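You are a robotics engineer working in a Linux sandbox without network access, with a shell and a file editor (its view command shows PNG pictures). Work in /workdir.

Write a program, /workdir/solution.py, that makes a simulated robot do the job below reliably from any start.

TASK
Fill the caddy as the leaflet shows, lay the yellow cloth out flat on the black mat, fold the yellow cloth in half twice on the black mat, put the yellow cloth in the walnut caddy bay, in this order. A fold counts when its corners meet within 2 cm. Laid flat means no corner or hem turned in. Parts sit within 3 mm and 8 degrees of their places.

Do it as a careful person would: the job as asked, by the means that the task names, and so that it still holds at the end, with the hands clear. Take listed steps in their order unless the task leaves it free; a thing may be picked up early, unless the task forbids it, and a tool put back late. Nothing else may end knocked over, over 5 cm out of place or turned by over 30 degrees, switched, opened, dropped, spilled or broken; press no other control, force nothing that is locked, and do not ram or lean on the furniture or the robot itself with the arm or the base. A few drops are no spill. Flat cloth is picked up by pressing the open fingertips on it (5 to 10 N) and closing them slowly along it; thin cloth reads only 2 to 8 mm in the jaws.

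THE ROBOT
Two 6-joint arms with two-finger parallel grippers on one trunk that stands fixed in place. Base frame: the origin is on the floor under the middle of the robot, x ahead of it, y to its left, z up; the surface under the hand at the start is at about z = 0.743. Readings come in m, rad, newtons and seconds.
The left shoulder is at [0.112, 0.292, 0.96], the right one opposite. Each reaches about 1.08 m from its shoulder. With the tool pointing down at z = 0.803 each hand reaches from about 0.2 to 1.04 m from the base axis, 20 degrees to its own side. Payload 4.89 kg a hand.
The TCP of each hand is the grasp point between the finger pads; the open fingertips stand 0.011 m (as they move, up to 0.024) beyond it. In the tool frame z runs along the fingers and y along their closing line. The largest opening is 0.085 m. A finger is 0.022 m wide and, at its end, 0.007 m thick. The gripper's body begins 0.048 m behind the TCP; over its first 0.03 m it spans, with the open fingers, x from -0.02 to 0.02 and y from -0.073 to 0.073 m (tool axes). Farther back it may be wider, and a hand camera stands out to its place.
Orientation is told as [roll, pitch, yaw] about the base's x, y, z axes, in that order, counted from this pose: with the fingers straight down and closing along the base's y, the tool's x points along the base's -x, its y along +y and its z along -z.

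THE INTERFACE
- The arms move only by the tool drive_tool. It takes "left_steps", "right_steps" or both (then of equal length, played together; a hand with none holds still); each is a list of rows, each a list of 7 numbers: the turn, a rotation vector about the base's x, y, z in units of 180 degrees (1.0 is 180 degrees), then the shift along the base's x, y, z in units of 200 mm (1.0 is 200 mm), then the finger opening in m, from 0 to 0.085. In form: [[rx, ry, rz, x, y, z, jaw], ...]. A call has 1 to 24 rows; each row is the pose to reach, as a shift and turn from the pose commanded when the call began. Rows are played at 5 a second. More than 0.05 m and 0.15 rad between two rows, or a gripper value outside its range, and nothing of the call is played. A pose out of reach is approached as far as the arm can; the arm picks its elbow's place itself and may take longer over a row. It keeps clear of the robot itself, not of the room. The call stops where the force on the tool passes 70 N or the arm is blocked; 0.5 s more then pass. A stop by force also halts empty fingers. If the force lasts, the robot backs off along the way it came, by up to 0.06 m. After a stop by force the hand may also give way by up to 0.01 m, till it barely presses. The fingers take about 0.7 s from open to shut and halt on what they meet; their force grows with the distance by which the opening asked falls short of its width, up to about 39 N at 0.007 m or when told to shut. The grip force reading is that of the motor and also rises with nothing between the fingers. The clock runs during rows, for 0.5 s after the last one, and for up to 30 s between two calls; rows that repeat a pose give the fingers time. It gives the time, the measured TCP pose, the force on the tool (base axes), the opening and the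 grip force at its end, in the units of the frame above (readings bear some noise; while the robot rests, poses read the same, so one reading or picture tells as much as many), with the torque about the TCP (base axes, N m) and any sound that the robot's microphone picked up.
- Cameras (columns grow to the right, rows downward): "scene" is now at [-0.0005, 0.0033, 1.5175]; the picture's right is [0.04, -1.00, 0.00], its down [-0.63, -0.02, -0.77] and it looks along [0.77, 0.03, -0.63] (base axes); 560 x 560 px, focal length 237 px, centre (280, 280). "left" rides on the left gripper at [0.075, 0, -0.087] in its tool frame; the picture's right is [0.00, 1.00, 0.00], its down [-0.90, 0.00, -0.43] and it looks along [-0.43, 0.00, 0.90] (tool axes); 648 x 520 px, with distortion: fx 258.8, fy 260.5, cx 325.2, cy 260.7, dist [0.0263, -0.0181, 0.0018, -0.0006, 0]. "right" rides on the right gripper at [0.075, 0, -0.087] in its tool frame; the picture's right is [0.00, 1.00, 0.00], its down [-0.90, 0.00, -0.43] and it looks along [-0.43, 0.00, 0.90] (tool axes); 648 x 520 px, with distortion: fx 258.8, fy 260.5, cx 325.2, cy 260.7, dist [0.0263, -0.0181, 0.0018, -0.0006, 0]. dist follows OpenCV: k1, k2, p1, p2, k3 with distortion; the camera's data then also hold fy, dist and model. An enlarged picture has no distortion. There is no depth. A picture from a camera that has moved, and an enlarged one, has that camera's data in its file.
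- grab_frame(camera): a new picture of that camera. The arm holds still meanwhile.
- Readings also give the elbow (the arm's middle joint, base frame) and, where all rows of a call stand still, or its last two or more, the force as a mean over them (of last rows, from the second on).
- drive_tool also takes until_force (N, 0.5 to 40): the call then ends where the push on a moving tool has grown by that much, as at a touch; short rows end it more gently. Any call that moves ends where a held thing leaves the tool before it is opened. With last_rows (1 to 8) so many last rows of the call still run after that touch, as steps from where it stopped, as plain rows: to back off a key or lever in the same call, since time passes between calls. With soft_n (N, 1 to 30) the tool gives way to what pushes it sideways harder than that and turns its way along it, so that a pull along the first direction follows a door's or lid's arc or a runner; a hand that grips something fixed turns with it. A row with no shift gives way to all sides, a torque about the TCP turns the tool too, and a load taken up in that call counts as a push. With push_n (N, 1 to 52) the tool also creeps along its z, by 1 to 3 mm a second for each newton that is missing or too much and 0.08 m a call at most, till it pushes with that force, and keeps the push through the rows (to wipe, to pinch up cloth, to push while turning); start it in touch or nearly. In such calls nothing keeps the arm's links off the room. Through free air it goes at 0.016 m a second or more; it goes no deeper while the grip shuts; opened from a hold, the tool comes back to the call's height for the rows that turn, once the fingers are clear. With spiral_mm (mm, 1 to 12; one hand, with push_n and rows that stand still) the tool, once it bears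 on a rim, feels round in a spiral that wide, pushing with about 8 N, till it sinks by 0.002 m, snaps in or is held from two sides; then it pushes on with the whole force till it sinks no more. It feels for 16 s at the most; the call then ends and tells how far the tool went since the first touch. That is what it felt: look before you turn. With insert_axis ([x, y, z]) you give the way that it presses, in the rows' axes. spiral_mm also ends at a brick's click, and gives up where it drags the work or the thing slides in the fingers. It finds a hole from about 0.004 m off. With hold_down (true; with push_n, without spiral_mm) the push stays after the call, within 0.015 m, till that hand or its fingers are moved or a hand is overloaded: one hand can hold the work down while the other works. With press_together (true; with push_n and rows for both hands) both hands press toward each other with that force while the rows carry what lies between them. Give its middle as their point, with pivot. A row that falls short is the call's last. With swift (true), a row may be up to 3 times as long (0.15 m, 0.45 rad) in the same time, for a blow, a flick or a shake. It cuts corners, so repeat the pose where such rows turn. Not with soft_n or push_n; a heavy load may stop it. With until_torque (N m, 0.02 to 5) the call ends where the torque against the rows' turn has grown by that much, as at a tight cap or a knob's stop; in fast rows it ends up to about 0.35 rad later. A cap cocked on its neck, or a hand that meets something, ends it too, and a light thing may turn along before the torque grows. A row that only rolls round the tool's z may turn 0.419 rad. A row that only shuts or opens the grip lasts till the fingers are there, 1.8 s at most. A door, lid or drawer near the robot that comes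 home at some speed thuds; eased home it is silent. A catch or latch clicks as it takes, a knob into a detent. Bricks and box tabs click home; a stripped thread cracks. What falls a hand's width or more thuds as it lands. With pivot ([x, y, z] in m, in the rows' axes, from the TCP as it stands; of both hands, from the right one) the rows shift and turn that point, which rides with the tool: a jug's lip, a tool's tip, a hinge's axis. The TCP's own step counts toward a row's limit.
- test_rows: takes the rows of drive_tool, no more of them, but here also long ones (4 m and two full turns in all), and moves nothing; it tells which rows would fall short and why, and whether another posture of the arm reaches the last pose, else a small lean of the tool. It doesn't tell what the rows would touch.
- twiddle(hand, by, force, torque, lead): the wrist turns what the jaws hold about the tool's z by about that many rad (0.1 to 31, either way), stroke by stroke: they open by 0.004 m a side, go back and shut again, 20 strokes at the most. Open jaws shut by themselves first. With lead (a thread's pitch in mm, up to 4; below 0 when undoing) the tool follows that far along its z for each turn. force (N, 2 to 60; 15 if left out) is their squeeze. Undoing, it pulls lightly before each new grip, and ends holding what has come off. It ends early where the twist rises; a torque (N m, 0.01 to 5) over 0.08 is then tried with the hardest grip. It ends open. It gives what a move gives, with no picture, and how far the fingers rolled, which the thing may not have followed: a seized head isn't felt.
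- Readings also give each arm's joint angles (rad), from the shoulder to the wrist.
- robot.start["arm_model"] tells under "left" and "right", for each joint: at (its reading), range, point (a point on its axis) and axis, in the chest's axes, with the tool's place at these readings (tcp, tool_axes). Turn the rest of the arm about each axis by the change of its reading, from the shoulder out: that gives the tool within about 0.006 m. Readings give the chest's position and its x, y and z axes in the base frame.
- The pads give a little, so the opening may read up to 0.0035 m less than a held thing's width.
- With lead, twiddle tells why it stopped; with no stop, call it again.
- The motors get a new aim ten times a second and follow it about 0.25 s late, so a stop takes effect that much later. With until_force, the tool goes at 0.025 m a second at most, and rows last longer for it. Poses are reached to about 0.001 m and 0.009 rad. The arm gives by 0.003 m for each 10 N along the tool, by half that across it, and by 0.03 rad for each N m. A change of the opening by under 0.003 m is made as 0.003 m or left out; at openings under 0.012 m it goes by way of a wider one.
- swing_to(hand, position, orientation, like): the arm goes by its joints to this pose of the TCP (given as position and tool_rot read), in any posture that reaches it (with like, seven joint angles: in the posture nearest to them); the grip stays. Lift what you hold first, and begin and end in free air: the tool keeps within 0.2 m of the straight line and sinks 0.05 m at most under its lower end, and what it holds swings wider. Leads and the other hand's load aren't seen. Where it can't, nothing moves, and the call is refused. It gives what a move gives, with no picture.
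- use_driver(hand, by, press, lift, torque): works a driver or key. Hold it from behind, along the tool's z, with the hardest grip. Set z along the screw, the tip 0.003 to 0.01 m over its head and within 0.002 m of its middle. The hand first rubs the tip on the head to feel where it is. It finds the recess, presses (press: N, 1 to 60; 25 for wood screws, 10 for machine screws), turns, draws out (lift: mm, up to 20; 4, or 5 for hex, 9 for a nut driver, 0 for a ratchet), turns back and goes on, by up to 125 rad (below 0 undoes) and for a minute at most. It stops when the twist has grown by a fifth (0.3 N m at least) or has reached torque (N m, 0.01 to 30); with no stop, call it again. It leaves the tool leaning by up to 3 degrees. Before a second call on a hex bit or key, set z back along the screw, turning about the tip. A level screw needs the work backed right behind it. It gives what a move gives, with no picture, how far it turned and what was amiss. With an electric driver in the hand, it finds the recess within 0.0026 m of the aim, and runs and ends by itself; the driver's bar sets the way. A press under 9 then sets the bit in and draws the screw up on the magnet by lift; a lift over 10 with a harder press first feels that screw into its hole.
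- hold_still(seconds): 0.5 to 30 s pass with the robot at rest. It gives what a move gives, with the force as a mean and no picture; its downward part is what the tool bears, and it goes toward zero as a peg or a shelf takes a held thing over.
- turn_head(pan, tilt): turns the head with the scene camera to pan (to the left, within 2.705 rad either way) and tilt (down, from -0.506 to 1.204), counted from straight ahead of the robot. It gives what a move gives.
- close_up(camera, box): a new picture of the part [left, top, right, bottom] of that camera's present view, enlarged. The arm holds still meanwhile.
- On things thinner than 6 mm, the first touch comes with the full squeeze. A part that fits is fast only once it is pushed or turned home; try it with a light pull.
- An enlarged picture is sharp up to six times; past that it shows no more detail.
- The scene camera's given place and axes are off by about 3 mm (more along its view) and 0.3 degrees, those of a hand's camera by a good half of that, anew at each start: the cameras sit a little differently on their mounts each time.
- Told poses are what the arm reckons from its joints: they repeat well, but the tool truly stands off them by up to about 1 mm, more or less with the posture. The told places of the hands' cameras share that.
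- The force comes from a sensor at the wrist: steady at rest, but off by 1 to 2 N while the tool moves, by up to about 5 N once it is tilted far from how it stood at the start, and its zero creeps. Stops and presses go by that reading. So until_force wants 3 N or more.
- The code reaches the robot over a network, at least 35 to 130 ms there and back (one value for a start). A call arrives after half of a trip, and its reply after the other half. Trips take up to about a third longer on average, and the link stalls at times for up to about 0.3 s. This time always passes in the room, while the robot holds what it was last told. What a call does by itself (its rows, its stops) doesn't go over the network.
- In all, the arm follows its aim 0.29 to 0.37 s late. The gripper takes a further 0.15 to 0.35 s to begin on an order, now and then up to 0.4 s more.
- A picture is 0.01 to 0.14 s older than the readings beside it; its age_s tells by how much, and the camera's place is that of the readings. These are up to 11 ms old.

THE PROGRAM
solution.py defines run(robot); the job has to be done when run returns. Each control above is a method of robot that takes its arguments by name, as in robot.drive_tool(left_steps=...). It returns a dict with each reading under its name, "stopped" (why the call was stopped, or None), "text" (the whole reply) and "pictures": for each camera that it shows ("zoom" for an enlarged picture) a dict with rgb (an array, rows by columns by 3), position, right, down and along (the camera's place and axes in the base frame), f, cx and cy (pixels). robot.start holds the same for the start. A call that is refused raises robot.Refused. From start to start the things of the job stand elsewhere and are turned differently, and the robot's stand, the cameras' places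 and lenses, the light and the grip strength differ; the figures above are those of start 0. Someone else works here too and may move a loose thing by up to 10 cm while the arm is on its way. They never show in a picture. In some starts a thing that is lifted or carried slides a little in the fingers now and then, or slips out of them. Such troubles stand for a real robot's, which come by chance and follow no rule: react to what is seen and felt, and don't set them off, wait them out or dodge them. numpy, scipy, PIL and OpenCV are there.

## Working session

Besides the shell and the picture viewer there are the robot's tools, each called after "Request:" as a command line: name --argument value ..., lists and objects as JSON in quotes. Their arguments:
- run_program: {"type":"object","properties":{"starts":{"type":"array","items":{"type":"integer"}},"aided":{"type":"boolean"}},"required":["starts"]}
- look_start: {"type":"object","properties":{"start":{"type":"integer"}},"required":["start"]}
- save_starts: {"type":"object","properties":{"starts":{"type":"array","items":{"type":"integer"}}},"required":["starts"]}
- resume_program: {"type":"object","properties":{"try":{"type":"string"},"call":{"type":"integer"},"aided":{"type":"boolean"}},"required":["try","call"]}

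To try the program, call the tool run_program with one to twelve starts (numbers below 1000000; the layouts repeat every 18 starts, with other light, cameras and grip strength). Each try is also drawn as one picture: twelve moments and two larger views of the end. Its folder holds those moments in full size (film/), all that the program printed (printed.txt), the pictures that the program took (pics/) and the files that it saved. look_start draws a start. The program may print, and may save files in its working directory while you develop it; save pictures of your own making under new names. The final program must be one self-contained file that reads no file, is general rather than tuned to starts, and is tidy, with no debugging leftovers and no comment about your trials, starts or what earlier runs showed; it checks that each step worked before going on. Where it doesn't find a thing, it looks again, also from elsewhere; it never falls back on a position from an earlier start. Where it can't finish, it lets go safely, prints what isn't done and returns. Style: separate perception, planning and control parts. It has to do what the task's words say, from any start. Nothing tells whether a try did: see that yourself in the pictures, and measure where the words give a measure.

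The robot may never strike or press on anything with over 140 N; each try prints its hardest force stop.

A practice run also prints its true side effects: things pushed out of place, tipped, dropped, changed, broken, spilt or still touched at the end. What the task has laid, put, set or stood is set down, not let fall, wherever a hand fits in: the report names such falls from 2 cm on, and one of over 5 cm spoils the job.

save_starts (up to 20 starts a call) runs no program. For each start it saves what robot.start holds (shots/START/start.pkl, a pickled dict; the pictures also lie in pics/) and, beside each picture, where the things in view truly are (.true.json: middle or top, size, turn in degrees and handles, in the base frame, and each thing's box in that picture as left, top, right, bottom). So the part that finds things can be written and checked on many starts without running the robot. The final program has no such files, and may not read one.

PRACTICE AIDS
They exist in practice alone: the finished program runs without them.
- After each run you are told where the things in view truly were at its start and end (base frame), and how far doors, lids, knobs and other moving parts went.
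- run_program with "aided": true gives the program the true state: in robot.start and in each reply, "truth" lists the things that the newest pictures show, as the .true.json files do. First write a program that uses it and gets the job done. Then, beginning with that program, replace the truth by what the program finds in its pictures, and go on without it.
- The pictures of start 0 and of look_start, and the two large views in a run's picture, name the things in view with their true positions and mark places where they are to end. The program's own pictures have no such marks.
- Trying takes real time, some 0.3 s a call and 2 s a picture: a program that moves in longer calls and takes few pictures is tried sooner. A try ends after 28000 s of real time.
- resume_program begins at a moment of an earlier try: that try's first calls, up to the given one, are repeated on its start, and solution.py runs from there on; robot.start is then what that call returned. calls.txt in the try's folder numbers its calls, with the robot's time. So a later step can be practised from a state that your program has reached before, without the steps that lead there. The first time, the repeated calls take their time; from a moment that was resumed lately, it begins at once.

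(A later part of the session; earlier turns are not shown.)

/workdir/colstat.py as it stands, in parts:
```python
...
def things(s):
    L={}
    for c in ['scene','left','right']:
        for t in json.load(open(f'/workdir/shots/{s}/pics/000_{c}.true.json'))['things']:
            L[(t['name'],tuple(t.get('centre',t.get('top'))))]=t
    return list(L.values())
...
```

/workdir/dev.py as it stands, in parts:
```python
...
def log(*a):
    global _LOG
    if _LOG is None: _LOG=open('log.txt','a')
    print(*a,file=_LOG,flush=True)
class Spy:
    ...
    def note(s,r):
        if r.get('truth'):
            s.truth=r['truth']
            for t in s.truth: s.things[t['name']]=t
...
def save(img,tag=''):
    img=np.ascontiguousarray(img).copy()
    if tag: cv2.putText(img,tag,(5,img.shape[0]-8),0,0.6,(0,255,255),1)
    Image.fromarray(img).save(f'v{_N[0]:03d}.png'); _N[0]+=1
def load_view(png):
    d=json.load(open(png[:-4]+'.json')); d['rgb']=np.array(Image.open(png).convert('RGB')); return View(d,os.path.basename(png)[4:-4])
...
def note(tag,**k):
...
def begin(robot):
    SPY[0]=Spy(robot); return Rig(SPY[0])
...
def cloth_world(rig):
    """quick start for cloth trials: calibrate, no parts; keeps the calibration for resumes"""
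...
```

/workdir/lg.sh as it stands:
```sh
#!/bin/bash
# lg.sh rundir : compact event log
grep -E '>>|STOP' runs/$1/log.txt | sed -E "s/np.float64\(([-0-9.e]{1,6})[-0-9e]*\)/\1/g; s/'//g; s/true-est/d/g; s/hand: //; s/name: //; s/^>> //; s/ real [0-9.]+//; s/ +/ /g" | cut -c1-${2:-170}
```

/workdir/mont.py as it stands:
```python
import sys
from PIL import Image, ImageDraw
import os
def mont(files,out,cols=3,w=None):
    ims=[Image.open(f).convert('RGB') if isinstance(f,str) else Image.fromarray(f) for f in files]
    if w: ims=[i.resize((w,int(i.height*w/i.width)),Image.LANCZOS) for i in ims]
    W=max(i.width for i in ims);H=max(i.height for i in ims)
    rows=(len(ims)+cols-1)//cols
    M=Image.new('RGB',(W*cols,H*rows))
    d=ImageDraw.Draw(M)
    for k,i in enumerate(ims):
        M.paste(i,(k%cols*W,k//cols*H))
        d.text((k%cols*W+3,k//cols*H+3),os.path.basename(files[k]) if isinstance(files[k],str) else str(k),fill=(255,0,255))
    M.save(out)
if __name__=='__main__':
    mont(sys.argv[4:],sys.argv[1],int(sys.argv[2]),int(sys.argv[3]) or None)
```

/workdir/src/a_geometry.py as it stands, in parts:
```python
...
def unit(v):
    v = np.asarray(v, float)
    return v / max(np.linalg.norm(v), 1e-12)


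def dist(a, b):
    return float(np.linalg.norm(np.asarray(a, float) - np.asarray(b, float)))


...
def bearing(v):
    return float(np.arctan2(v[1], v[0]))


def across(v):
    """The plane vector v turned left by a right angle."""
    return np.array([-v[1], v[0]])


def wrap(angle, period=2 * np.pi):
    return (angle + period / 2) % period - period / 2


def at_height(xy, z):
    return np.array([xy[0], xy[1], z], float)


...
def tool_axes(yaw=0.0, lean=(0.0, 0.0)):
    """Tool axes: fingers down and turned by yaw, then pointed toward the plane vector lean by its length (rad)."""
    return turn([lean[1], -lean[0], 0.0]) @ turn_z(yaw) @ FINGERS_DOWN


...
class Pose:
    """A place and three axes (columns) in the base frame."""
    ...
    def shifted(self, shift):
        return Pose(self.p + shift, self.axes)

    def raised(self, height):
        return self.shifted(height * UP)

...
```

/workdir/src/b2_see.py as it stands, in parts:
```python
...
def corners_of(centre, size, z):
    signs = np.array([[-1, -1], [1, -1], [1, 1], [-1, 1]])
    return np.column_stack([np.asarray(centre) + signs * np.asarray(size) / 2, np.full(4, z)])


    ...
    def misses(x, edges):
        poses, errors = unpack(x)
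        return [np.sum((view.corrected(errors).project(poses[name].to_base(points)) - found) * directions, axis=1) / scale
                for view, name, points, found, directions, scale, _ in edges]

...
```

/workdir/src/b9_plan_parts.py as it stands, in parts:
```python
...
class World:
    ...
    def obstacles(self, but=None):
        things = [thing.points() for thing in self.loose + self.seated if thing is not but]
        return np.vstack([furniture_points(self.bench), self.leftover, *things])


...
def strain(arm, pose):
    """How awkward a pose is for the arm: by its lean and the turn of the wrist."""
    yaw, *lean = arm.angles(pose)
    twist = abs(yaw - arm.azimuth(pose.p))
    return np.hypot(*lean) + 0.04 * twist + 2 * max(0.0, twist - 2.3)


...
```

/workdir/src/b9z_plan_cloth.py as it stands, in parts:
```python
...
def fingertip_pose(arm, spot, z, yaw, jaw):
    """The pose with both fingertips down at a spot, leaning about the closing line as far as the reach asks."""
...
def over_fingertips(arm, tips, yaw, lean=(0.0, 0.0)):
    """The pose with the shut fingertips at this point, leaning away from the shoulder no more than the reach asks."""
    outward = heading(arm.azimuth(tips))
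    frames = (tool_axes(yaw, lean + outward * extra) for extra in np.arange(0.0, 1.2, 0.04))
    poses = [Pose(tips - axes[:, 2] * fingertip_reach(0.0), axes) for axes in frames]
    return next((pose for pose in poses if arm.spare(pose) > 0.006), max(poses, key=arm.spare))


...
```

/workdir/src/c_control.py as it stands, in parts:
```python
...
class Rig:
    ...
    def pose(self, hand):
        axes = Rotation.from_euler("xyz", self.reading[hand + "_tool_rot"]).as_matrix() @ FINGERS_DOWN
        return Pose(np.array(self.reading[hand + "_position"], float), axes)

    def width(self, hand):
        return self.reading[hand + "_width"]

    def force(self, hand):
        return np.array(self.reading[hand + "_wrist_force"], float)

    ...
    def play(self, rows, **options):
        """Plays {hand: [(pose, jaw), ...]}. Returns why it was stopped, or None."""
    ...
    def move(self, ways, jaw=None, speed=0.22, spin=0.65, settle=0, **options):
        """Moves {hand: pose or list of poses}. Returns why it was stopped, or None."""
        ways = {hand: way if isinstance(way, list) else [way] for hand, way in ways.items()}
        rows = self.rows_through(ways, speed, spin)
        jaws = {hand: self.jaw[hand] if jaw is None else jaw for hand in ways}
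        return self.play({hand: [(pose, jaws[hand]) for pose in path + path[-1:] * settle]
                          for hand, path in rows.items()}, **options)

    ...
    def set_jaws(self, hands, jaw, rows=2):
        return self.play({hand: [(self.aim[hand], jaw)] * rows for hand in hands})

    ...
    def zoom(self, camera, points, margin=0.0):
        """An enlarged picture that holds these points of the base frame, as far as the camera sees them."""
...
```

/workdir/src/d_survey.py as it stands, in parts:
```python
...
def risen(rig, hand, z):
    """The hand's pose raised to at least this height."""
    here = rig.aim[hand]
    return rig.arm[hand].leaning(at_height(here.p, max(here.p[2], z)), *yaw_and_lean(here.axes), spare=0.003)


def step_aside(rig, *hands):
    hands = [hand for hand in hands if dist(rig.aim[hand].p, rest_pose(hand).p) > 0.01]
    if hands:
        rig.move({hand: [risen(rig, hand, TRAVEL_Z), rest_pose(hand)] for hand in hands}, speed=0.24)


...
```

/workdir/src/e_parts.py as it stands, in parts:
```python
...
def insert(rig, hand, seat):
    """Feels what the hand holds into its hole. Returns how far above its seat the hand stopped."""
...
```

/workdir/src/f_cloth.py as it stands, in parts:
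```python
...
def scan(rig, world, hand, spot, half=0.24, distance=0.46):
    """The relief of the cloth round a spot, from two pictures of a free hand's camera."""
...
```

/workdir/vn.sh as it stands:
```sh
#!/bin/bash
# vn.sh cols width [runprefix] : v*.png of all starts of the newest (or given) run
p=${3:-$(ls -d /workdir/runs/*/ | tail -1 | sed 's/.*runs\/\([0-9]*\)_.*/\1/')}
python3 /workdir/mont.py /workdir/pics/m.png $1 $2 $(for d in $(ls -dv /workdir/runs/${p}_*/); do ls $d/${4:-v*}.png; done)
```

```bash
cd /workdir; cat > cl3.py <<'EOF'
from dev import *
import dev
class X:
    def __init__(s,robot):
        s.g=begin(robot); s.w=cloth_world(s.g); s.mat=s.w.bench.mat; s.m=s.mat.p[:2]; s.obs=s.w.obstacles()
    def cl(s): return SPY[0].things['yellow cloth']
    def C(s): return np.array(s.cl()['own_corners'])[:,:2]
    def corner(s,sx,sy):
        C=s.C(); return C[np.argmax((C-C.mean(0))@[sx,sy])]
    def look(s,tag='',h=RIGHT,spot=None,half=0.22):
        g=s.g; step_aside(g,*(o for o in HANDS if o!=h)); r=scan(g,s.w,h,s.m if spot is None else spot,half)
        note(tag,relief=r); s.r=r; return r
    def tip(s,h,spot,d,z=MAT_Z,jaw=0.0):
        arm=s.g.arm[h]; best=[]
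        for yaw in (bearing(d)+np.pi/2,bearing(d)-np.pi/2):
            p=fingertip_pose(arm,np.asarray(spot[:2]),z,yaw,jaw)
            if p is not None: best.append((strain(arm,p)+0.3*abs(wrap(yaw-OUTWARD[h]*-np.pi/2)),p))
        return min(best,key=lambda t:t[0])[1]
    def stroke(s,T,N=5,out=0.02,speed=0.03):
        """T: {hand:(spot,dir,length)}; lands from outside"""
        g=s.g; P={h:s.tip(h,sp,unit(d)) for h,(sp,d,L) in T.items()}; D={h:at_height(unit(d),0) for h,(sp,d,L) in T.items()}
        step_aside(g,*(h for h in HANDS if h not in T))
        r=g.move({h:[risen(g,h,0.87),p.shifted(D[h]*out).raised(0.09),p.shifted(D[h]*out).raised(0.012),p.raised(0.006)] for h,p in P.items()},jaw=0.0)
        if r: log('>> stop',r); return
        n=max(2,int(np.ceil(max(L for _,_,L in T.values())/speed/0.2)))
        a={h:g.aim[h] for h in T}
        r=g.play({h:[(a[h],0)]*5+[(a[h].shifted(D[h]*T[h][2]*(k+1)/n),0) for k in range(n)]+[(a[h].shifted(D[h]*T[h][2]),0)] for h in T},push_n=N)
        log('>> stroke',r,[(h,g.force(h),((g.pose(h).p-P[h].p)*1000).round(1)) for h in T])
        g.move({h:risen(g,h,0.86) for h in T})
EOF
cat > solution.py <<'EOF'
import sys,os
sys.path.insert(0,'/workdir')
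from cl3 import *
def run(robot):
    x=X(robot); g=x.g
    x.look('a',LEFT)
    x.stroke({LEFT:(x.corner(1,1)+(0.002,-0.012),(1,0),0.05),RIGHT:(x.corner(1,-1)+(0.002,0.012),(1,0),0.05)})
    x.look('tent')
    for sy in (1,-1):
        x.stroke({LEFT:(x.corner(-sy,1)+np.array([sy,-1])*0.004,(-sy,1),0.02),RIGHT:(x.corner(sy,-1)+np.array([-sy,1])*0.004,(sy,-1),0.02)})
        x.look('diag')
EOF
```

```text
(no output)
```

Request:
resume_program --try "019_start3" --call 130 --aided true

```text
start 3: the program ran to its end; ended at 360 s after 32 calls; force stops 0; side effects: none; picture: runs/020_start3/film.png
truly, at the start (base frame, m): table oil bottle middle [0.788, 0.533, 0.784], turned 150.0 degrees; wood soap bottle middle [0.946, 0.446, 0.78], turned -131.0 degrees; touch up pen middle [0.834, 0.404, 0.792], turned -99.0 degrees; cork block middle [0.743, 0.326, 0.763], turned -26.0 degrees; wax tin middle [0.936, 0.218, 0.758], turned 126.0 degrees; wax applicator middle [0.638, 0.325, 0.765], turned 30.0 degrees; filler stick middle [0.923, 0.308, 0.766], turned 73.0 degrees; filler stick middle [0.839, 0.513, 0.766], turned 115.0 degrees; filler stick middle [0.658, 0.227, 0.766], turned 8.0 degrees; yellow cloth middle [0.555, 0.378, 0.766], its own corners [[0.503, 0.376, 0.741], [0.542, 0.266, 0.741], [0.495, 0.334, 0.753], [0.604, 0.476, 0.741]], 20% lying open; black mat top [0.662, 0.015, 0.743], turned -90.0 degrees; walnut caddy bay top [0.601, -0.305, 0.746], turned -90.0 degrees; pen holder middle [0.769, 0.415, 0.752], turned -99.0 degrees; walnut caddy middle [0.657, -0.305, 0.757], turned -90.0 degrees; leaflet middle [0.978, -0.08, 0.873], turned -87.0 degrees
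truly, at the end (base frame, m): table oil bottle middle [0.788, 0.533, 0.784], turned 150.0 degrees; wood soap bottle middle [0.946, 0.446, 0.78], turned -131.0 degrees; touch up pen middle [0.834, 0.404, 0.792], turned -99.0 degrees; cork block middle [0.743, 0.326, 0.763], turned -26.0 degrees; wax tin middle [0.936, 0.218, 0.758], turned 126.0 degrees; wax applicator middle [0.638, 0.325, 0.765], turned 30.0 degrees; filler stick middle [0.923, 0.308, 0.766], turned 73.0 degrees; filler stick middle [0.839, 0.513, 0.766], turned 115.0 degrees; filler stick middle [0.658, 0.227, 0.766], turned 8.0 degrees; yellow cloth middle [0.672, 0.019, 0.745], its own corners [[0.521, 0.164, 0.746], [0.545, -0.105, 0.749], [0.822, -0.129, 0.744], [0.82, 0.165, 0.744]], 97% lying open; black mat top [0.662, 0.015, 0.743], turned -90.0 degrees; walnut caddy bay top [0.601, -0.305, 0.746], turned -90.0 degrees; leaflet middle [0.978, -0.08, 0.873], turned -87.0 degrees; pen holder middle [0.769, 0.415, 0.752], turned -99.0 degrees
```

```bash
cd /workdir; ./lg.sh 020_start3 260; ./vn.sh 4 340 020 '[vh]0*'
```

```text
0 a 0.82 [] {} [[0.525, 0.149, 0.744], [0.532, -0.106, 0.745], [0.771, -0.125, 0.745], [0.773, 0.155, 0.744]]
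stroke None [(left, array([-2.7, -0.3, 4. ]), array([49.4, 0.2, 1.4])), (right, array([-4.9, 0.2, 6.4]), array([49.2, 0.5, 1.2]))]
1 tent 0.92 [] {} [[0.526, 0.149, 0.744], [0.539, -0.107, 0.753], [0.817, -0.125, 0.744], [0.82, 0.157, 0.744]]
stroke None [(left, array([ 2.3, -2.2, 4. ]), array([-12.1, 12.8, 1.4])), (right, array([-1.9, 2.8, 5.1]), array([ 13.9, -13.2, 1.2]))]
2 diag 0.96 [] {} [[0.517, 0.161, 0.747], [0.542, -0.11, 0.752], [0.822, -0.13, 0.744], [0.813, 0.159, 0.744]]
stroke None [(left, array([-2.7, -1.8, 5.9]), array([12.7, 14.1, 1.4])), (right, array([2.6, 2.8, 4.3]), array([-12.4, -14.7, 0.1]))]
3 diag 0.96 [] {} [[0.521, 0.164, 0.746], [0.545, -0.105, 0.749], [0.822, -0.129, 0.744], [0.82, 0.165, 0.744]]
```

View /workdir/pics/m.png

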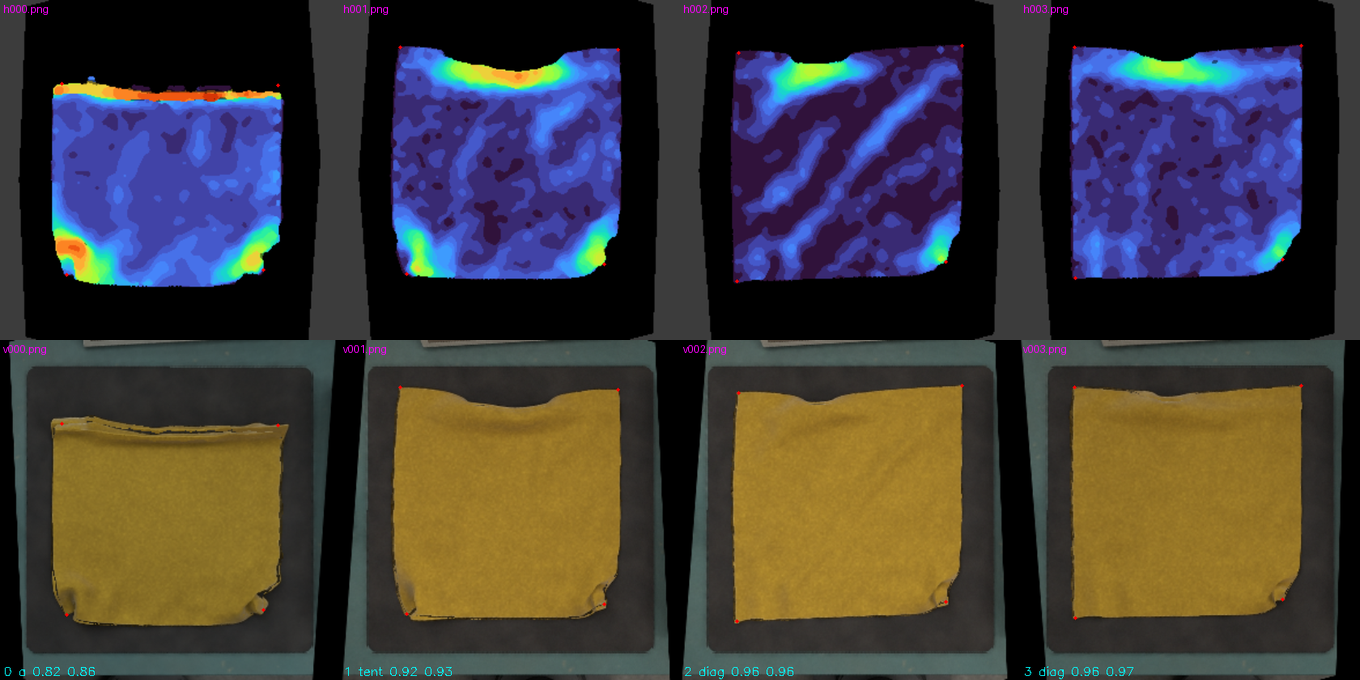

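```bash
cd /workdir; cat > solution.py <<'EOF'
import sys,os
sys.path.insert(0,'/workdir')
from cl3 import *
def run(robot):
    x=X(robot); g=x.g
    x.look('a',RIGHT)
    c=at_height(x.corner(-1,-1),MAT_Z)
    for yaw,lean in ((0,(0.3,0)),(np.pi/2,(0,0.3)),(np.pi,(-0.2,0)),(-np.pi/2,(0,-0.2))):
        ax=tool_axes(yaw,lean); eye=c-0.17*ax@unit([-0.2,0,1])
        g.move({RIGHT:[risen(g,RIGHT,0.86),Pose(eye-ax@g.mount[RIGHT].p,ax)]},settle=2)
        save(cv2.resize(g.zoom(RIGHT,corners_of(c[:2],(0.07,0.07),MAT_Z)).rgb,(420,340)),str(round(yaw,1)))
EOF
tail -1 runs/020_start3/calls.txt
```

```text
162 360.4 s close_up
```

Request:
resume_program --try "020_start3" --call 162 --aided true

```text
start 3: the program ran to its end; ended at 388 s after 17 calls; force stops 0; side effects: none; picture: runs/021_start3/film.png
truly, at the start (base frame, m): table oil bottle middle [0.788, 0.533, 0.784], turned 150.0 degrees; wood soap bottle middle [0.946, 0.446, 0.78], turned -131.0 degrees; touch up pen middle [0.834, 0.404, 0.792], turned -99.0 degrees; cork block middle [0.743, 0.326, 0.763], turned -26.0 degrees; wax tin middle [0.936, 0.218, 0.758], turned 126.0 degrees; wax applicator middle [0.638, 0.325, 0.765], turned 30.0 degrees; filler stick middle [0.923, 0.308, 0.766], turned 73.0 degrees; filler stick middle [0.839, 0.513, 0.766], turned 115.0 degrees; filler stick middle [0.658, 0.227, 0.766], turned 8.0 degrees; yellow cloth middle [0.555, 0.378, 0.766], its own corners [[0.503, 0.376, 0.741], [0.542, 0.266, 0.741], [0.495, 0.334, 0.753], [0.604, 0.476, 0.741]], 20% lying open; black mat top [0.662, 0.015, 0.743], turned -90.0 degrees; walnut caddy bay top [0.601, -0.305, 0.746], turned -90.0 degrees; pen holder middle [0.769, 0.415, 0.752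], turned -99.0 degrees; walnut caddy middle [0.657, -0.305, 0.757], turned -90.0 degrees; leaflet middle [0.978, -0.08, 0.873], turned -87.0 degrees
truly, at the end (base frame, m): table oil bottle middle [0.788, 0.533, 0.784], turned 150.0 degrees; wood soap bottle middle [0.946, 0.446, 0.78], turned -131.0 degrees; touch up pen middle [0.834, 0.404, 0.792], turned -99.0 degrees; cork block middle [0.743, 0.326, 0.763], turned -26.0 degrees; wax tin middle [0.936, 0.218, 0.758], turned 126.0 degrees; wax applicator middle [0.638, 0.325, 0.765], turned 30.0 degrees; filler stick middle [0.923, 0.308, 0.766], turned 73.0 degrees; filler stick middle [0.839, 0.513, 0.766], turned 115.0 degrees; filler stick middle [0.658, 0.227, 0.766], turned 8.0 degrees; yellow cloth middle [0.672, 0.019, 0.745], its own corners [[0.521, 0.164, 0.746], [0.545, -0.105, 0.749], [0.822, -0.129, 0.744], [0.82, 0.165, 0.744]], 97% lying open; black mat top [0.662, 0.015, 0.743], turned -90.0 degrees; walnut caddy bay top [0.601, -0.305, 0.746], turned -90.0 degrees; walnut caddy middle [0.657, -0.305, 0.757], turned -90.0 degrees; leaflet middle [0.978, -0.08, 0.873], turned -87.0 degrees; pen holder middle [0.769, 0.415, 0.752], turned -99.0 degrees
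```

```bash
cd /workdir; python3 mont.py pics/m.png 4 380 runs/021_start3/v00[1-4].png
```

```text
(no output)
```

View /workdir/pics/m.png

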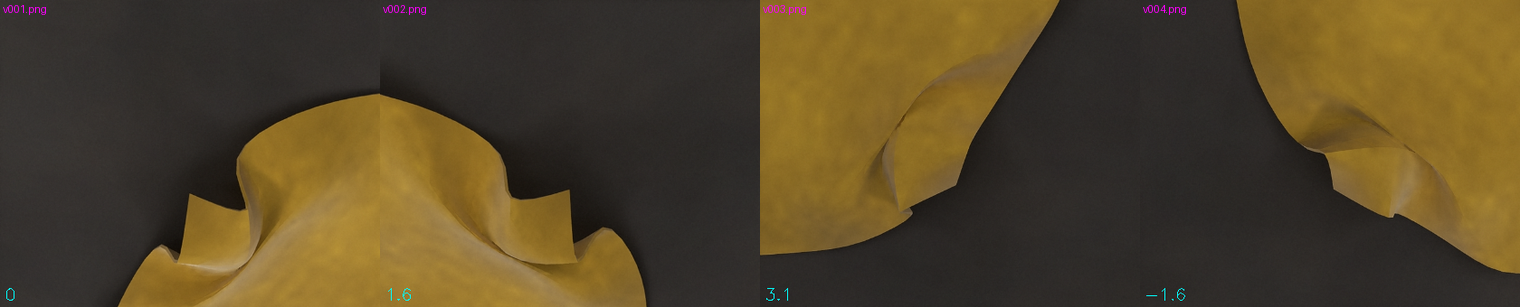

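```bash
cd /workdir; cat >> cl3.py <<'EOF'
    def pull(s,h,edge,d,L,hold,N=10,bite=0.008,narrow=False,out=0.02,speed=0.03):
        g=s.g; o=LEFT if h==RIGHT else RIGHT; d=unit(d); D=at_height(d,0)
        half=0.011 if narrow else 0.007
        p=s.tip(h,np.asarray(edge)+d*(half-bite),across(d) if narrow else d); q=s.tip(o,hold,(1,0)) if hold is not None else None
        W={h:[risen(g,h,0.87),p.shifted(D*out).raised(0.09),p.shifted(D*out).raised(0.008),p.raised(0.005)]}
        if q is None: step_aside(g,o)
        else: W[o]=[risen(g,o,0.87),q.raised(0.09),q.raised(0.012),q.raised(0.005)]
        r=g.move(W,jaw=0.0)
        if r: log('>> stop',r); return
        n=max(2,int(np.ceil(L/speed/0.2))); a=dict(g.aim)
        R={h:[(a[h],0)]*5+[(a[h].shifted(D*L*(k+1)/n),0) for k in range(n)]}
        if q is not None: R[o]=[(a[o],0)]*(5+n)
        r=g.play(R,push_n=N)
        log('>> pull',r,[(k,g.force(k)) for k in R],((g.pose(h).p-p.p)*1000).round(1))
        g.move({k:risen(g,k,0.86) for k in R})
EOF
cat > solution.py <<'EOF'
import sys,os
sys.path.insert(0,'/workdir')
from cl3 import *
def run(robot):
    x=X(robot); g=x.g
    x.look('a',RIGHT)
    c=x.corner(-1,-1); d=unit([-1,-1])
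    x.pull(RIGHT,c,d,0.04,c-0.25*d,narrow=True,bite=0.007)
    r=x.look('corner')
    O=r.outline; k=np.argmin(np.where(O[:,0]>x.m[0]+0.1,np.abs(O[:,1]-0.05),9)); e=O[k]
    x.pull(LEFT,e,(1,0),0.03,e+(-0.23,-0.08),bite=0.012,N=7)
    x.look('hem')
EOF
```

```text
(no output)
```

Request:
resume_program --try "020_start3" --call 162 --aided true

```text
start 3: the program ran to its end; ended at 402 s after 24 calls; force stops 0; side effects: none; picture: runs/022_start3/film.png
truly, at the start (base frame, m): table oil bottle middle [0.788, 0.533, 0.784], turned 150.0 degrees; wood soap bottle middle [0.946, 0.446, 0.78], turned -131.0 degrees; touch up pen middle [0.834, 0.404, 0.792], turned -99.0 degrees; cork block middle [0.743, 0.326, 0.763], turned -26.0 degrees; wax tin middle [0.936, 0.218, 0.758], turned 126.0 degrees; wax applicator middle [0.638, 0.325, 0.765], turned 30.0 degrees; filler stick middle [0.923, 0.308, 0.766], turned 73.0 degrees; filler stick middle [0.839, 0.513, 0.766], turned 115.0 degrees; filler stick middle [0.658, 0.227, 0.766], turned 8.0 degrees; yellow cloth middle [0.555, 0.378, 0.766], its own corners [[0.503, 0.376, 0.741], [0.542, 0.266, 0.741], [0.495, 0.334, 0.753], [0.604, 0.476, 0.741]], 20% lying open; black mat top [0.662, 0.015, 0.743], turned -90.0 degrees; walnut caddy bay top [0.601, -0.305, 0.746], turned -90.0 degrees; pen holder middle [0.769, 0.415, 0.752], turned -99.0 degrees; walnut caddy middle [0.657, -0.305, 0.757], turned -90.0 degrees; leaflet middle [0.978, -0.08, 0.873], turned -87.0 degrees
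truly, at the end (base frame, m): table oil bottle middle [0.788, 0.533, 0.784], turned 150.0 degrees; wood soap bottle middle [0.946, 0.446, 0.78], turned -131.0 degrees; touch up pen middle [0.834, 0.404, 0.792], turned -99.0 degrees; cork block middle [0.743, 0.326, 0.763], turned -26.0 degrees; wax tin middle [0.936, 0.218, 0.758], turned 126.0 degrees; wax applicator middle [0.638, 0.325, 0.765], turned 30.0 degrees; filler stick middle [0.923, 0.308, 0.766], turned 73.0 degrees; filler stick middle [0.839, 0.513, 0.766], turned 115.0 degrees; filler stick middle [0.658, 0.227, 0.766], turned 8.0 degrees; yellow cloth middle [0.677, 0.018, 0.744], its own corners [[0.53, 0.161, 0.747], [0.545, -0.105, 0.748], [0.82, -0.131, 0.744], [0.824, 0.164, 0.744]], 98% lying open; black mat top [0.662, 0.015, 0.743], turned -90.0 degrees; leaflet middle [0.978, -0.08, 0.873], turned -87.0 degrees; pen holder middle [0.769, 0.415, 0.752], turned -99.0 degrees
```

```bash
cd /workdir; ./lg.sh 022_start3 260; ./vn.sh 6 250 022 '[vh]0*'; tail -1 runs/022_start3/calls.txt
```

```text
0 a 0.96 [] {} [[0.521, 0.164, 0.746], [0.545, -0.105, 0.749], [0.822, -0.129, 0.744], [0.82, 0.165, 0.744]]
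pull None [(right, array([ 5.5, 7.6, 10.5])), (left, array([-1.8, 0.7, 9.1]))] [-26.1 -24.9 0.3]
1 corner 0.96 [] {} [[0.521, 0.164, 0.746], [0.546, -0.105, 0.748], [0.822, -0.129, 0.744], [0.82, 0.165, 0.744]]
pull None [(left, array([-5.2, -1.2, 8.4])), (right, array([-0.3, -0.7, 7.1]))] [28. -1.4 1.5]
2 hem 0.97 [] {} [[0.53, 0.161, 0.747], [0.545, -0.105, 0.748], [0.82, -0.131, 0.744], [0.824, 0.164, 0.744]]
186 402.0 s close_up
```

View /workdir/pics/m.png

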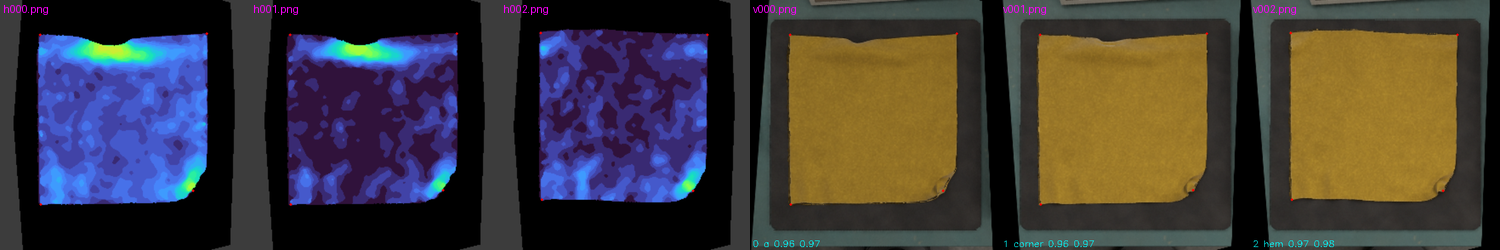

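```bash
cd /workdir; cat > solution.py <<'EOF'
import sys,os
sys.path.insert(0,'/workdir')
from cl3 import *
def run(robot):
    x=X(robot); g=x.g
    x.look('a',RIGHT)
    c=x.corner(-1,-1); d=unit([-1,-1]); D=at_height(d,0)
    def shot(tag):
        save(cv2.resize(g.zoom(RIGHT,corners_of(c[:2]+d*0.01,(0.07,0.07),MAT_Z)).rgb,(380,305)),tag)
        log('>>',tag,g.force(RIGHT),g.force(LEFT),g.pose(RIGHT).p,[q for q in x.cl()['own_corners']][1])
    p=x.tip(RIGHT,c+d*(0.011-0.012),across(d)); q=x.tip(LEFT,c-0.25*d,(1,0))
    p=Pose(p.p,tool_axes(bearing(d)+np.pi))
    g.move({RIGHT:[risen(g,RIGHT,0.87),p.raised(0.09),p.raised(0.02)],LEFT:[risen(g,LEFT,0.87),q.raised(0.09),q.raised(0.005)]},jaw=0.0)
    shot('over')
    g.play({h:[(g.aim[h],0)]*7 for h in HANDS},push_n=10); shot('down')
    for k in range(6):
        g.play({RIGHT:[(g.aim[RIGHT].shifted(D*0.0025),0),(g.aim[RIGHT].shifted(D*0.005),0)],LEFT:[(g.aim[LEFT],0)]*2},push_n=10); shot(str(k))
    g.move({k:risen(g,k,0.86) for k in HANDS})
    x.look('end')
EOF
```

```text
(no output)
```

Request:
resume_program --try "022_start3" --call 186 --aided true

```text
start 3: the program ran to its end; ended at 432 s after 30 calls; force stops 0; side effects: none; picture: runs/023_start3/film.png
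truly, at the start (base frame, m): table oil bottle middle [0.788, 0.533, 0.784], turned 150.0 degrees; wood soap bottle middle [0.946, 0.446, 0.78], turned -131.0 degrees; touch up pen middle [0.834, 0.404, 0.792], turned -99.0 degrees; cork block middle [0.743, 0.326, 0.763], turned -26.0 degrees; wax tin middle [0.936, 0.218, 0.758], turned 126.0 degrees; wax applicator middle [0.638, 0.325, 0.765], turned 30.0 degrees; filler stick middle [0.923, 0.308, 0.766], turned 73.0 degrees; filler stick middle [0.839, 0.513, 0.766], turned 115.0 degrees; filler stick middle [0.658, 0.227, 0.766], turned 8.0 degrees; yellow cloth middle [0.555, 0.378, 0.766], its own corners [[0.503, 0.376, 0.741], [0.542, 0.266, 0.741], [0.495, 0.334, 0.753], [0.604, 0.476, 0.741]], 20% lying open; black mat top [0.662, 0.015, 0.743], turned -90.0 degrees; walnut caddy bay top [0.601, -0.305, 0.746], turned -90.0 degrees; pen holder middle [0.769, 0.415, 0.752], turned -99.0 degrees; walnut caddy middle [0.657, -0.305, 0.757], turned -90.0 degrees; leaflet middle [0.978, -0.08, 0.873], turned -87.0 degrees
truly, at the end (base frame, m): table oil bottle middle [0.788, 0.533, 0.784], turned 150.0 degrees; wood soap bottle middle [0.946, 0.446, 0.78], turned -131.0 degrees; touch up pen middle [0.834, 0.404, 0.792], turned -99.0 degrees; cork block middle [0.743, 0.326, 0.763], turned -26.0 degrees; wax tin middle [0.936, 0.218, 0.758], turned 126.0 degrees; wax applicator middle [0.638, 0.325, 0.765], turned 30.0 degrees; filler stick middle [0.923, 0.308, 0.766], turned 73.0 degrees; filler stick middle [0.839, 0.513, 0.766], turned 115.0 degrees; filler stick middle [0.658, 0.227, 0.766], turned 8.0 degrees; yellow cloth middle [0.676, 0.017, 0.744], its own corners [[0.53, 0.16, 0.748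], [0.525, -0.122, 0.744], [0.819, -0.132, 0.744], [0.825, 0.163, 0.744]], 98% lying open; black mat top [0.662, 0.015, 0.743], turned -90.0 degrees; leaflet middle [0.978, -0.08, 0.873], turned -87.0 degrees; pen holder middle [0.769, 0.415, 0.752], turned -99.0 degrees
```

```bash
cd /workdir; ./lg.sh 023_start3 260; ./vn.sh 5 300 023 'v0*'; tail -1 runs/023_start3/calls.txt
```

```text
0 a 0.97 [] {} [[0.53, 0.161, 0.747], [0.545, -0.105, 0.748], [0.82, -0.131, 0.744], [0.824, 0.164, 0.744]]
over [-0.1 0.1 0.5] [-0.3 -0.2 0.2] [ 0.5458 -0.104 0.7872] [0.545, -0.105, 0.748]
down [-3.7 -2.4 15.2] [-1.3 1. 8.2] [ 0.545 -0.104 0.7681] [0.54, -0.101, 0.744]
0 [2.5 3.3 8.3] [-2.7 1.7 10.9] [ 0.5435 -0.1065 0.7685] [0.538, -0.103, 0.744]
1 [4. 5.3 9.9] [-2.5 1. 11.1] [ 0.5411 -0.1097 0.7682] [0.536, -0.106, 0.743]
2 [ 5.3 4.9 10.6] [-2.3 1.1 8.7] [ 0.5379 -0.1126 0.7681] [0.533, -0.109, 0.743]
3 [4.4 4. 8.5] [-2. 1.3 9.1] [ 0.5337 -0.1167 0.7682] [0.529, -0.113, 0.743]
4 [4.5 3.8 9.9] [-2.7 1.6 10.7] [ 0.5297 -0.1205 0.7679] [0.526, -0.117, 0.743]
5 [ 5. 4.7 10. ] [-1.7 0.9 9.3] [ 0.527 -0.1233 0.7679] [0.523, -0.119, 0.743]
1 end 0.98 [] {} [[0.53, 0.16, 0.748], [0.525, -0.122, 0.744], [0.819, -0.132, 0.744], [0.825, 0.163, 0.744]]
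216 432.2 s close_up
```

View /workdir/pics/m.png

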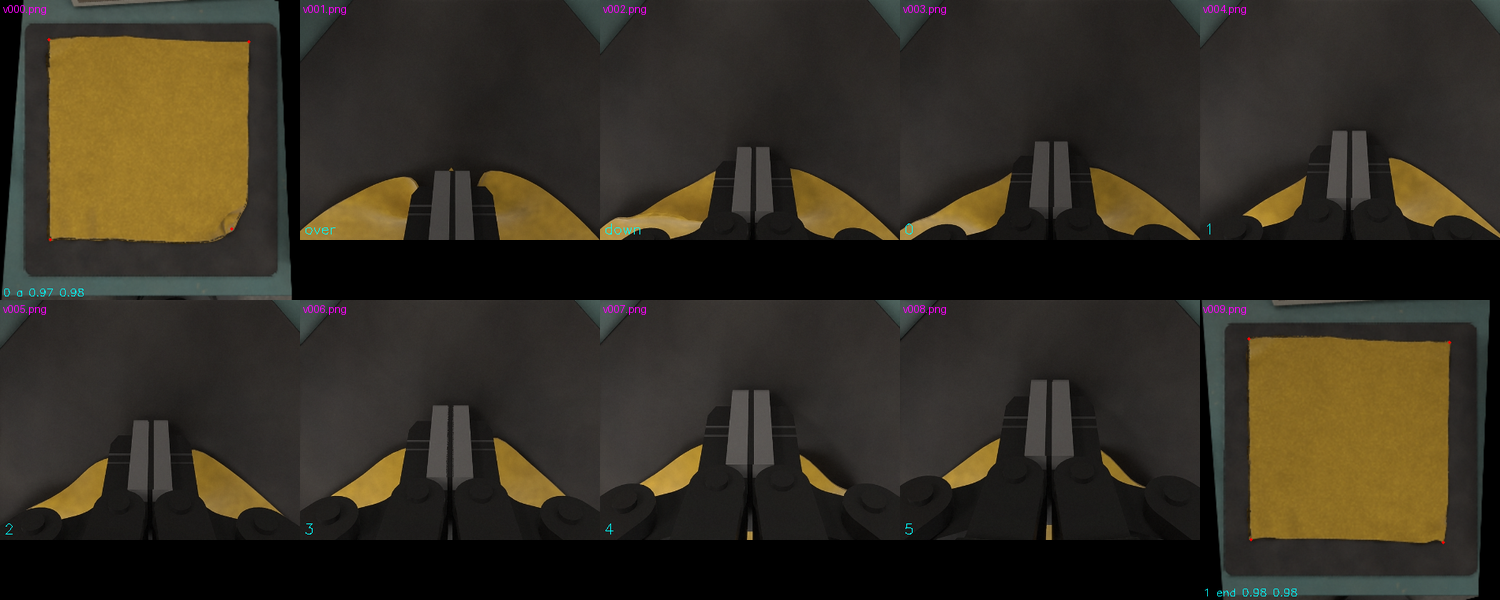

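```bash
cd /workdir
cat >> cl3.py <<'EOF'
    def shot(s,tag,c=None,r=0.2):
        g=s.g; c=at_height(s.m,MAT_Z+0.08) if c is None else c
        save(cv2.resize(g.zoom('scene',c+r*np.array([[0,1,1],[0,-1,-1]])).rgb,(420,420),interpolation=cv2.INTER_AREA),tag); log('>>',tag,s.cl()['own_corners'],s.cl()['top_z'],[g.width(h) for h in HANDS])
    def grab(s,T,jaw=0.045,N=7,top=0.004):
        """T {hand: pose}"""
        g=s.g
        r=g.move({h:[risen(g,h,0.88),p.raised(0.1),p.raised(top+0.006)] for h,p in T.items()},jaw=jaw)
        if r: log('>> stop',r)
        g.play({h:[(g.aim[h],w) for w in (*[jaw]*5,*np.linspace(jaw,0,7)[1:],0,0)] for h in T},push_n=N)
        log('>> grab',[(h,g.width(h),((g.pose(h).p-T[h].p)*1000).round(1)) for h in T])
    def P(s,h,xy,z,yaw,lean=(0,0)): return over_fingertips(s.g.arm[h],at_height(xy,MAT_Z+z),yaw,np.array(lean,float))
EOF
cat > solution.py <<'EOF'
import sys,os
sys.path.insert(0,'/workdir')
from cl3 import *
def run(robot):
    x=X(robot); g=x.g; m=x.m
    x.shot('flat')
    S={h:(x.corner(1,OUTWARD[h])+x.corner(-1,OUTWARD[h]))/2-(0,OUTWARD[h]*0.016) for h in HANDS}
    Y={h:-OUTWARD[h]*np.pi/2 for h in HANDS}
    x.grab({h:fingertip_pose(g.arm[h],S[h],MAT_Z,Y[h],0.045) for h in HANDS})
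    def go(pts,**k): return g.move({h:[x.P(h,(m[0]+dx,S[h][1]),z,Y[h],(l,0)) for dx,z,l in pts] for h in HANDS},**k)
    x0=S[LEFT][0]-m[0]
    go([(x0,0.06,0),(x0,0.17,0)],speed=0.1,settle=2); x.shot('hang')
    go([(0.07,0.17,0)],speed=0.1,settle=2)
    go([(0.055,0.135,0.1),(0.0,0.07,0.4)],speed=0.1); x.shot('half')
    go([(-0.06,0.025,0.7),(-0.085,0.014,0.8)],speed=0.1,settle=1); x.shot('down')
    g.set_jaws(HANDS,0.02,3)
    g.move({h:[g.aim[h].shifted(np.array([-0.04,0,0.008])),g.aim[h].shifted(np.array([-0.06,0,0.08]))] for h in HANDS},speed=0.1)
    x.look('fold1')
EOF
```

```text
(no output)
```

Request:
resume_program --try "023_start3" --call 216 --aided true

```text
start 3: the program ran to its end; ended at 465 s after 21 calls; force stops 0; side effects: none; picture: runs/024_start3/film.png
truly, at the start (base frame, m): table oil bottle middle [0.788, 0.533, 0.784], turned 150.0 degrees; wood soap bottle middle [0.946, 0.446, 0.78], turned -131.0 degrees; touch up pen middle [0.834, 0.404, 0.792], turned -99.0 degrees; cork block middle [0.743, 0.326, 0.763], turned -26.0 degrees; wax tin middle [0.936, 0.218, 0.758], turned 126.0 degrees; wax applicator middle [0.638, 0.325, 0.765], turned 30.0 degrees; filler stick middle [0.923, 0.308, 0.766], turned 73.0 degrees; filler stick middle [0.839, 0.513, 0.766], turned 115.0 degrees; filler stick middle [0.658, 0.227, 0.766], turned 8.0 degrees; yellow cloth middle [0.555, 0.378, 0.766], its own corners [[0.503, 0.376, 0.741], [0.542, 0.266, 0.741], [0.495, 0.334, 0.753], [0.604, 0.476, 0.741]], 20% lying open; black mat top [0.662, 0.015, 0.743], turned -90.0 degrees; walnut caddy bay top [0.601, -0.305, 0.746], turned -90.0 degrees; pen holder middle [0.769, 0.415, 0.752], turned -99.0 degrees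; walnut caddy middle [0.657, -0.305, 0.757], turned -90.0 degrees; leaflet middle [0.978, -0.08, 0.873], turned -87.0 degrees
truly, at the end (base frame, m): table oil bottle middle [0.788, 0.533, 0.784], turned 150.0 degrees; wood soap bottle middle [0.946, 0.446, 0.78], turned -131.0 degrees; touch up pen middle [0.834, 0.404, 0.792], turned -99.0 degrees; cork block middle [0.743, 0.326, 0.763], turned -26.0 degrees; wax tin middle [0.936, 0.218, 0.758], turned 126.0 degrees; wax applicator middle [0.638, 0.325, 0.765], turned 30.0 degrees; filler stick middle [0.923, 0.308, 0.766], turned 73.0 degrees; filler stick middle [0.839, 0.513, 0.766], turned 115.0 degrees; filler stick middle [0.658, 0.227, 0.766], turned 8.0 degrees; yellow cloth middle [0.632, 0.017, 0.745], its own corners [[0.693, 0.173, 0.744], [0.707, -0.12, 0.749], [0.687, -0.14, 0.744], [0.706, 0.157, 0.744]], 52% lying open; black mat top [0.662, 0.015, 0.743], turned -90.0 degrees; leaflet middle [0.978, -0.08, 0.873], turned -87.0 degrees; pen holder middle [0.769, 0.415, 0.752], turned -99.0 degrees
```

```bash
cd /workdir; ./lg.sh 024_start3 260; ./vn.sh 5 300 024 '[hv]00[1-9]*'; tail -1 runs/024_start3/calls.txt
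```

```text
flat [[0.53, 0.16, 0.748], [0.525, -0.122, 0.744], [0.819, -0.132, 0.744], [0.825, 0.163, 0.744]] 0.751 [0.0, 0.0853]
grab [(left, 0.002, array([ 0.7, -0.4, 3.8])), (right, 0.002, array([0.6, 0.4, 3.6]))]
hang [[0.686, 0.17, 0.797], [0.681, -0.115, 0.779], [0.674, -0.139, 0.796], [0.68, 0.157, 0.781]] 0.923 [0.002, 0.002]
half [[0.701, 0.168, 0.747], [0.715, -0.115, 0.744], [0.713, -0.136, 0.744], [0.721, 0.156, 0.744]] 0.821 [0.002, 0.002]
down [[0.692, 0.174, 0.744], [0.708, -0.119, 0.748], [0.689, -0.141, 0.744], [0.706, 0.157, 0.744]] 0.764 [0.002, 0.002]
0 fold1 0.5 [] {} [[0.693, 0.173, 0.744], [0.707, -0.12, 0.749], [0.687, -0.14, 0.744], [0.706, 0.157, 0.744]]
237 464.8 s close_up
```

View /workdir/pics/m.png

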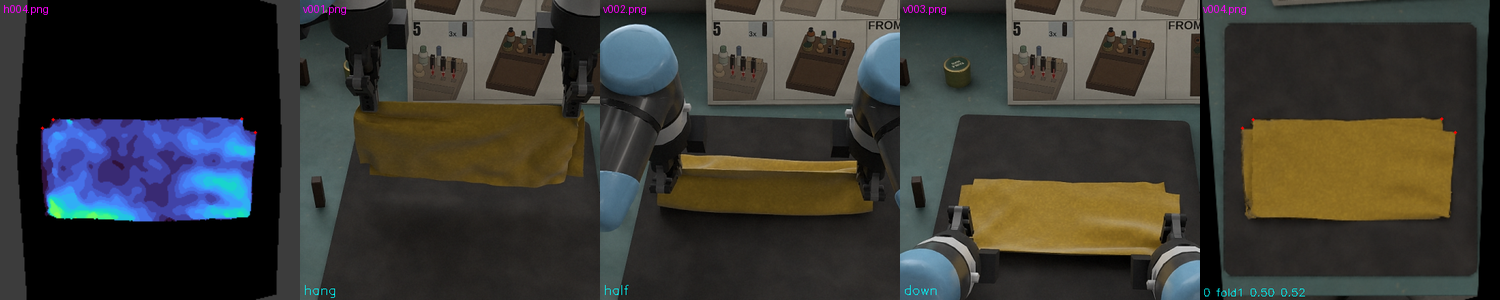

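```bash
cd /workdir; ls runs/021_start3/pics | head -20; python3 - <<'EOF'
import sys; sys.path.insert(0,'/workdir')
from dev import *
fs=sorted(glob.glob('runs/021_start3/pics/*zoom*.png'))
print(fs)
v=load_view(fs[-4]); print(v.size,v.focal,v.pose.p)
im=v.rgb; o=cv2.resize(im,None,fx=1.6,fy=1.6,interpolation=cv2.INTER_CUBIC)
g=cv2.GaussianBlur(np.log(im[...,1].astype(np.float32)+10),(0,0),2); L=np.abs(cv2.Laplacian(g,cv2.CV_32F,ksize=3)); L=np.clip(L*6000,0,255).astype(np.uint8)
Image.fromarray(np.clip(o.astype(float)*1.5,0,255).astype(np.uint8)[o.shape[0]//4:]).save('pics/m.png'); print(o.shape, 'mm/px',dist(v.pose.p,[0.545,-0.105,0.749])/v.focal[0]/1.6*1000)
EOF
```

```text
198_zoom.json
198_zoom.png
200_scene.json
200_scene.png
201_left.json
201_left.png
202_right.json
202_right.png
204_zoom.json
204_zoom.png
206_zoom.json
206_zoom.png
208_zoom.json
208_zoom.png
210_zoom.json
210_zoom.png
212_zoom.json
212_zoom.png
216_zoom.json
216_zoom.png
['runs/021_start3/pics/198_zoom.png', 'runs/021_start3/pics/204_zoom.png', 'runs/021_start3/pics/206_zoom.png', 'runs/021_start3/pics/208_zoom.png', 'runs/021_start3/pics/210_zoom.png', 'runs/021_start3/pics/212_zoom.png', 'runs/021_start3/pics/216_zoom.png']
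[648 520] [1312.3 1312.3] [ 0.4633 -0.1054  0.8921]
(832, 1037, 3) mm/px 0.07847893110710263
```

View /workdir/pics/m.png

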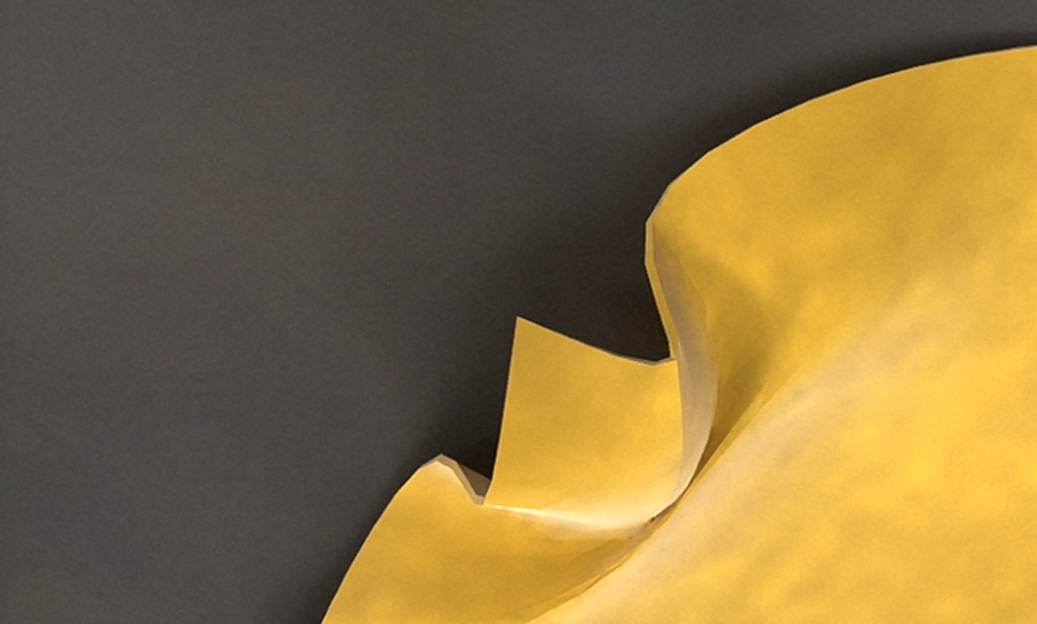

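```bash
cd /workdir; cat >> cl3.py <<'EOF'
    def fold1(s,off=0.009,jaw=0.045,inset=0.016):
        x=s; g=s.g; m=s.m
        S={h:(x.corner(1,OUTWARD[h])+x.corner(-1,OUTWARD[h]))/2+(off,-OUTWARD[h]*inset) for h in HANDS}
        Y={h:-OUTWARD[h]*np.pi/2 for h in HANDS}
        x.grab({h:fingertip_pose(g.arm[h],S[h],MAT_Z,Y[h],jaw) for h in HANDS},jaw)
        def go(pts,**k): return g.move({h:[x.P(h,(m[0]+dx,S[h][1]),z,Y[h],(l,0)) for dx,z,l in pts] for h in HANDS},**k)
        x0=S[LEFT][0]-m[0]
        go([(x0,0.06,0),(x0,0.17,0)],speed=0.1,settle=2); x.shot('hang')
        go([(0.07,0.17,0)],speed=0.1,settle=2)
        go([(0.055,0.135,0.1),(0.0,0.07,0.4),(-0.06,0.025,0.7),(-0.085,0.014,0.8)],speed=0.1,settle=1)
        g.set_jaws(HANDS,0.02,3)
        g.move({h:[g.aim[h].shifted(np.array([-0.04,0,0.008])),g.aim[h].shifted(np.array([-0.06,0,0.08]))] for h in HANDS},speed=0.1)
        return x.look('fold1')
EOF
cat > solution.py <<'EOF'
import sys,os
sys.path.insert(0,'/workdir')
from cl3 import *
def run(robot):
    x=X(robot); g=x.g; m=x.m
    x.shot('flat')
    r=x.fold1()
    c=r.middle+(0,0.009); h=RIGHT
    x.grab({h:fingertip_pose(g.arm[h],c,MAT_Z+0.002,0.0,0.045)})
    g.move({h:[x.P(h,c,0.06,0),x.P(h,c,0.18,0)]},speed=0.1,settle=2); x.shot('hang2')
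    g.move({h:x.P(h,(m[0]+0.05,m[1]),0.18,np.pi/2)},speed=0.1,spin=0.4,settle=2); x.shot('turned')
    g.move({h:[x.P(h,(m[0]+dx,m[1]),z,np.pi/2,(l,0)) for dx,z,l in [(0.035,0.135,0.1),(-0.02,0.07,0.4),(-0.08,0.027,0.7),(-0.105,0.017,0.8)]]},speed=0.1,settle=1); x.shot('down')
    g.set_jaws([h],0.025,3)
    g.move({h:[g.aim[h].shifted(np.array([-0.04,0,0.008])),g.aim[h].shifted(np.array([-0.06,0,0.08]))]},speed=0.1)
    x.look('fold2')
EOF
```

```text
(no output)
```

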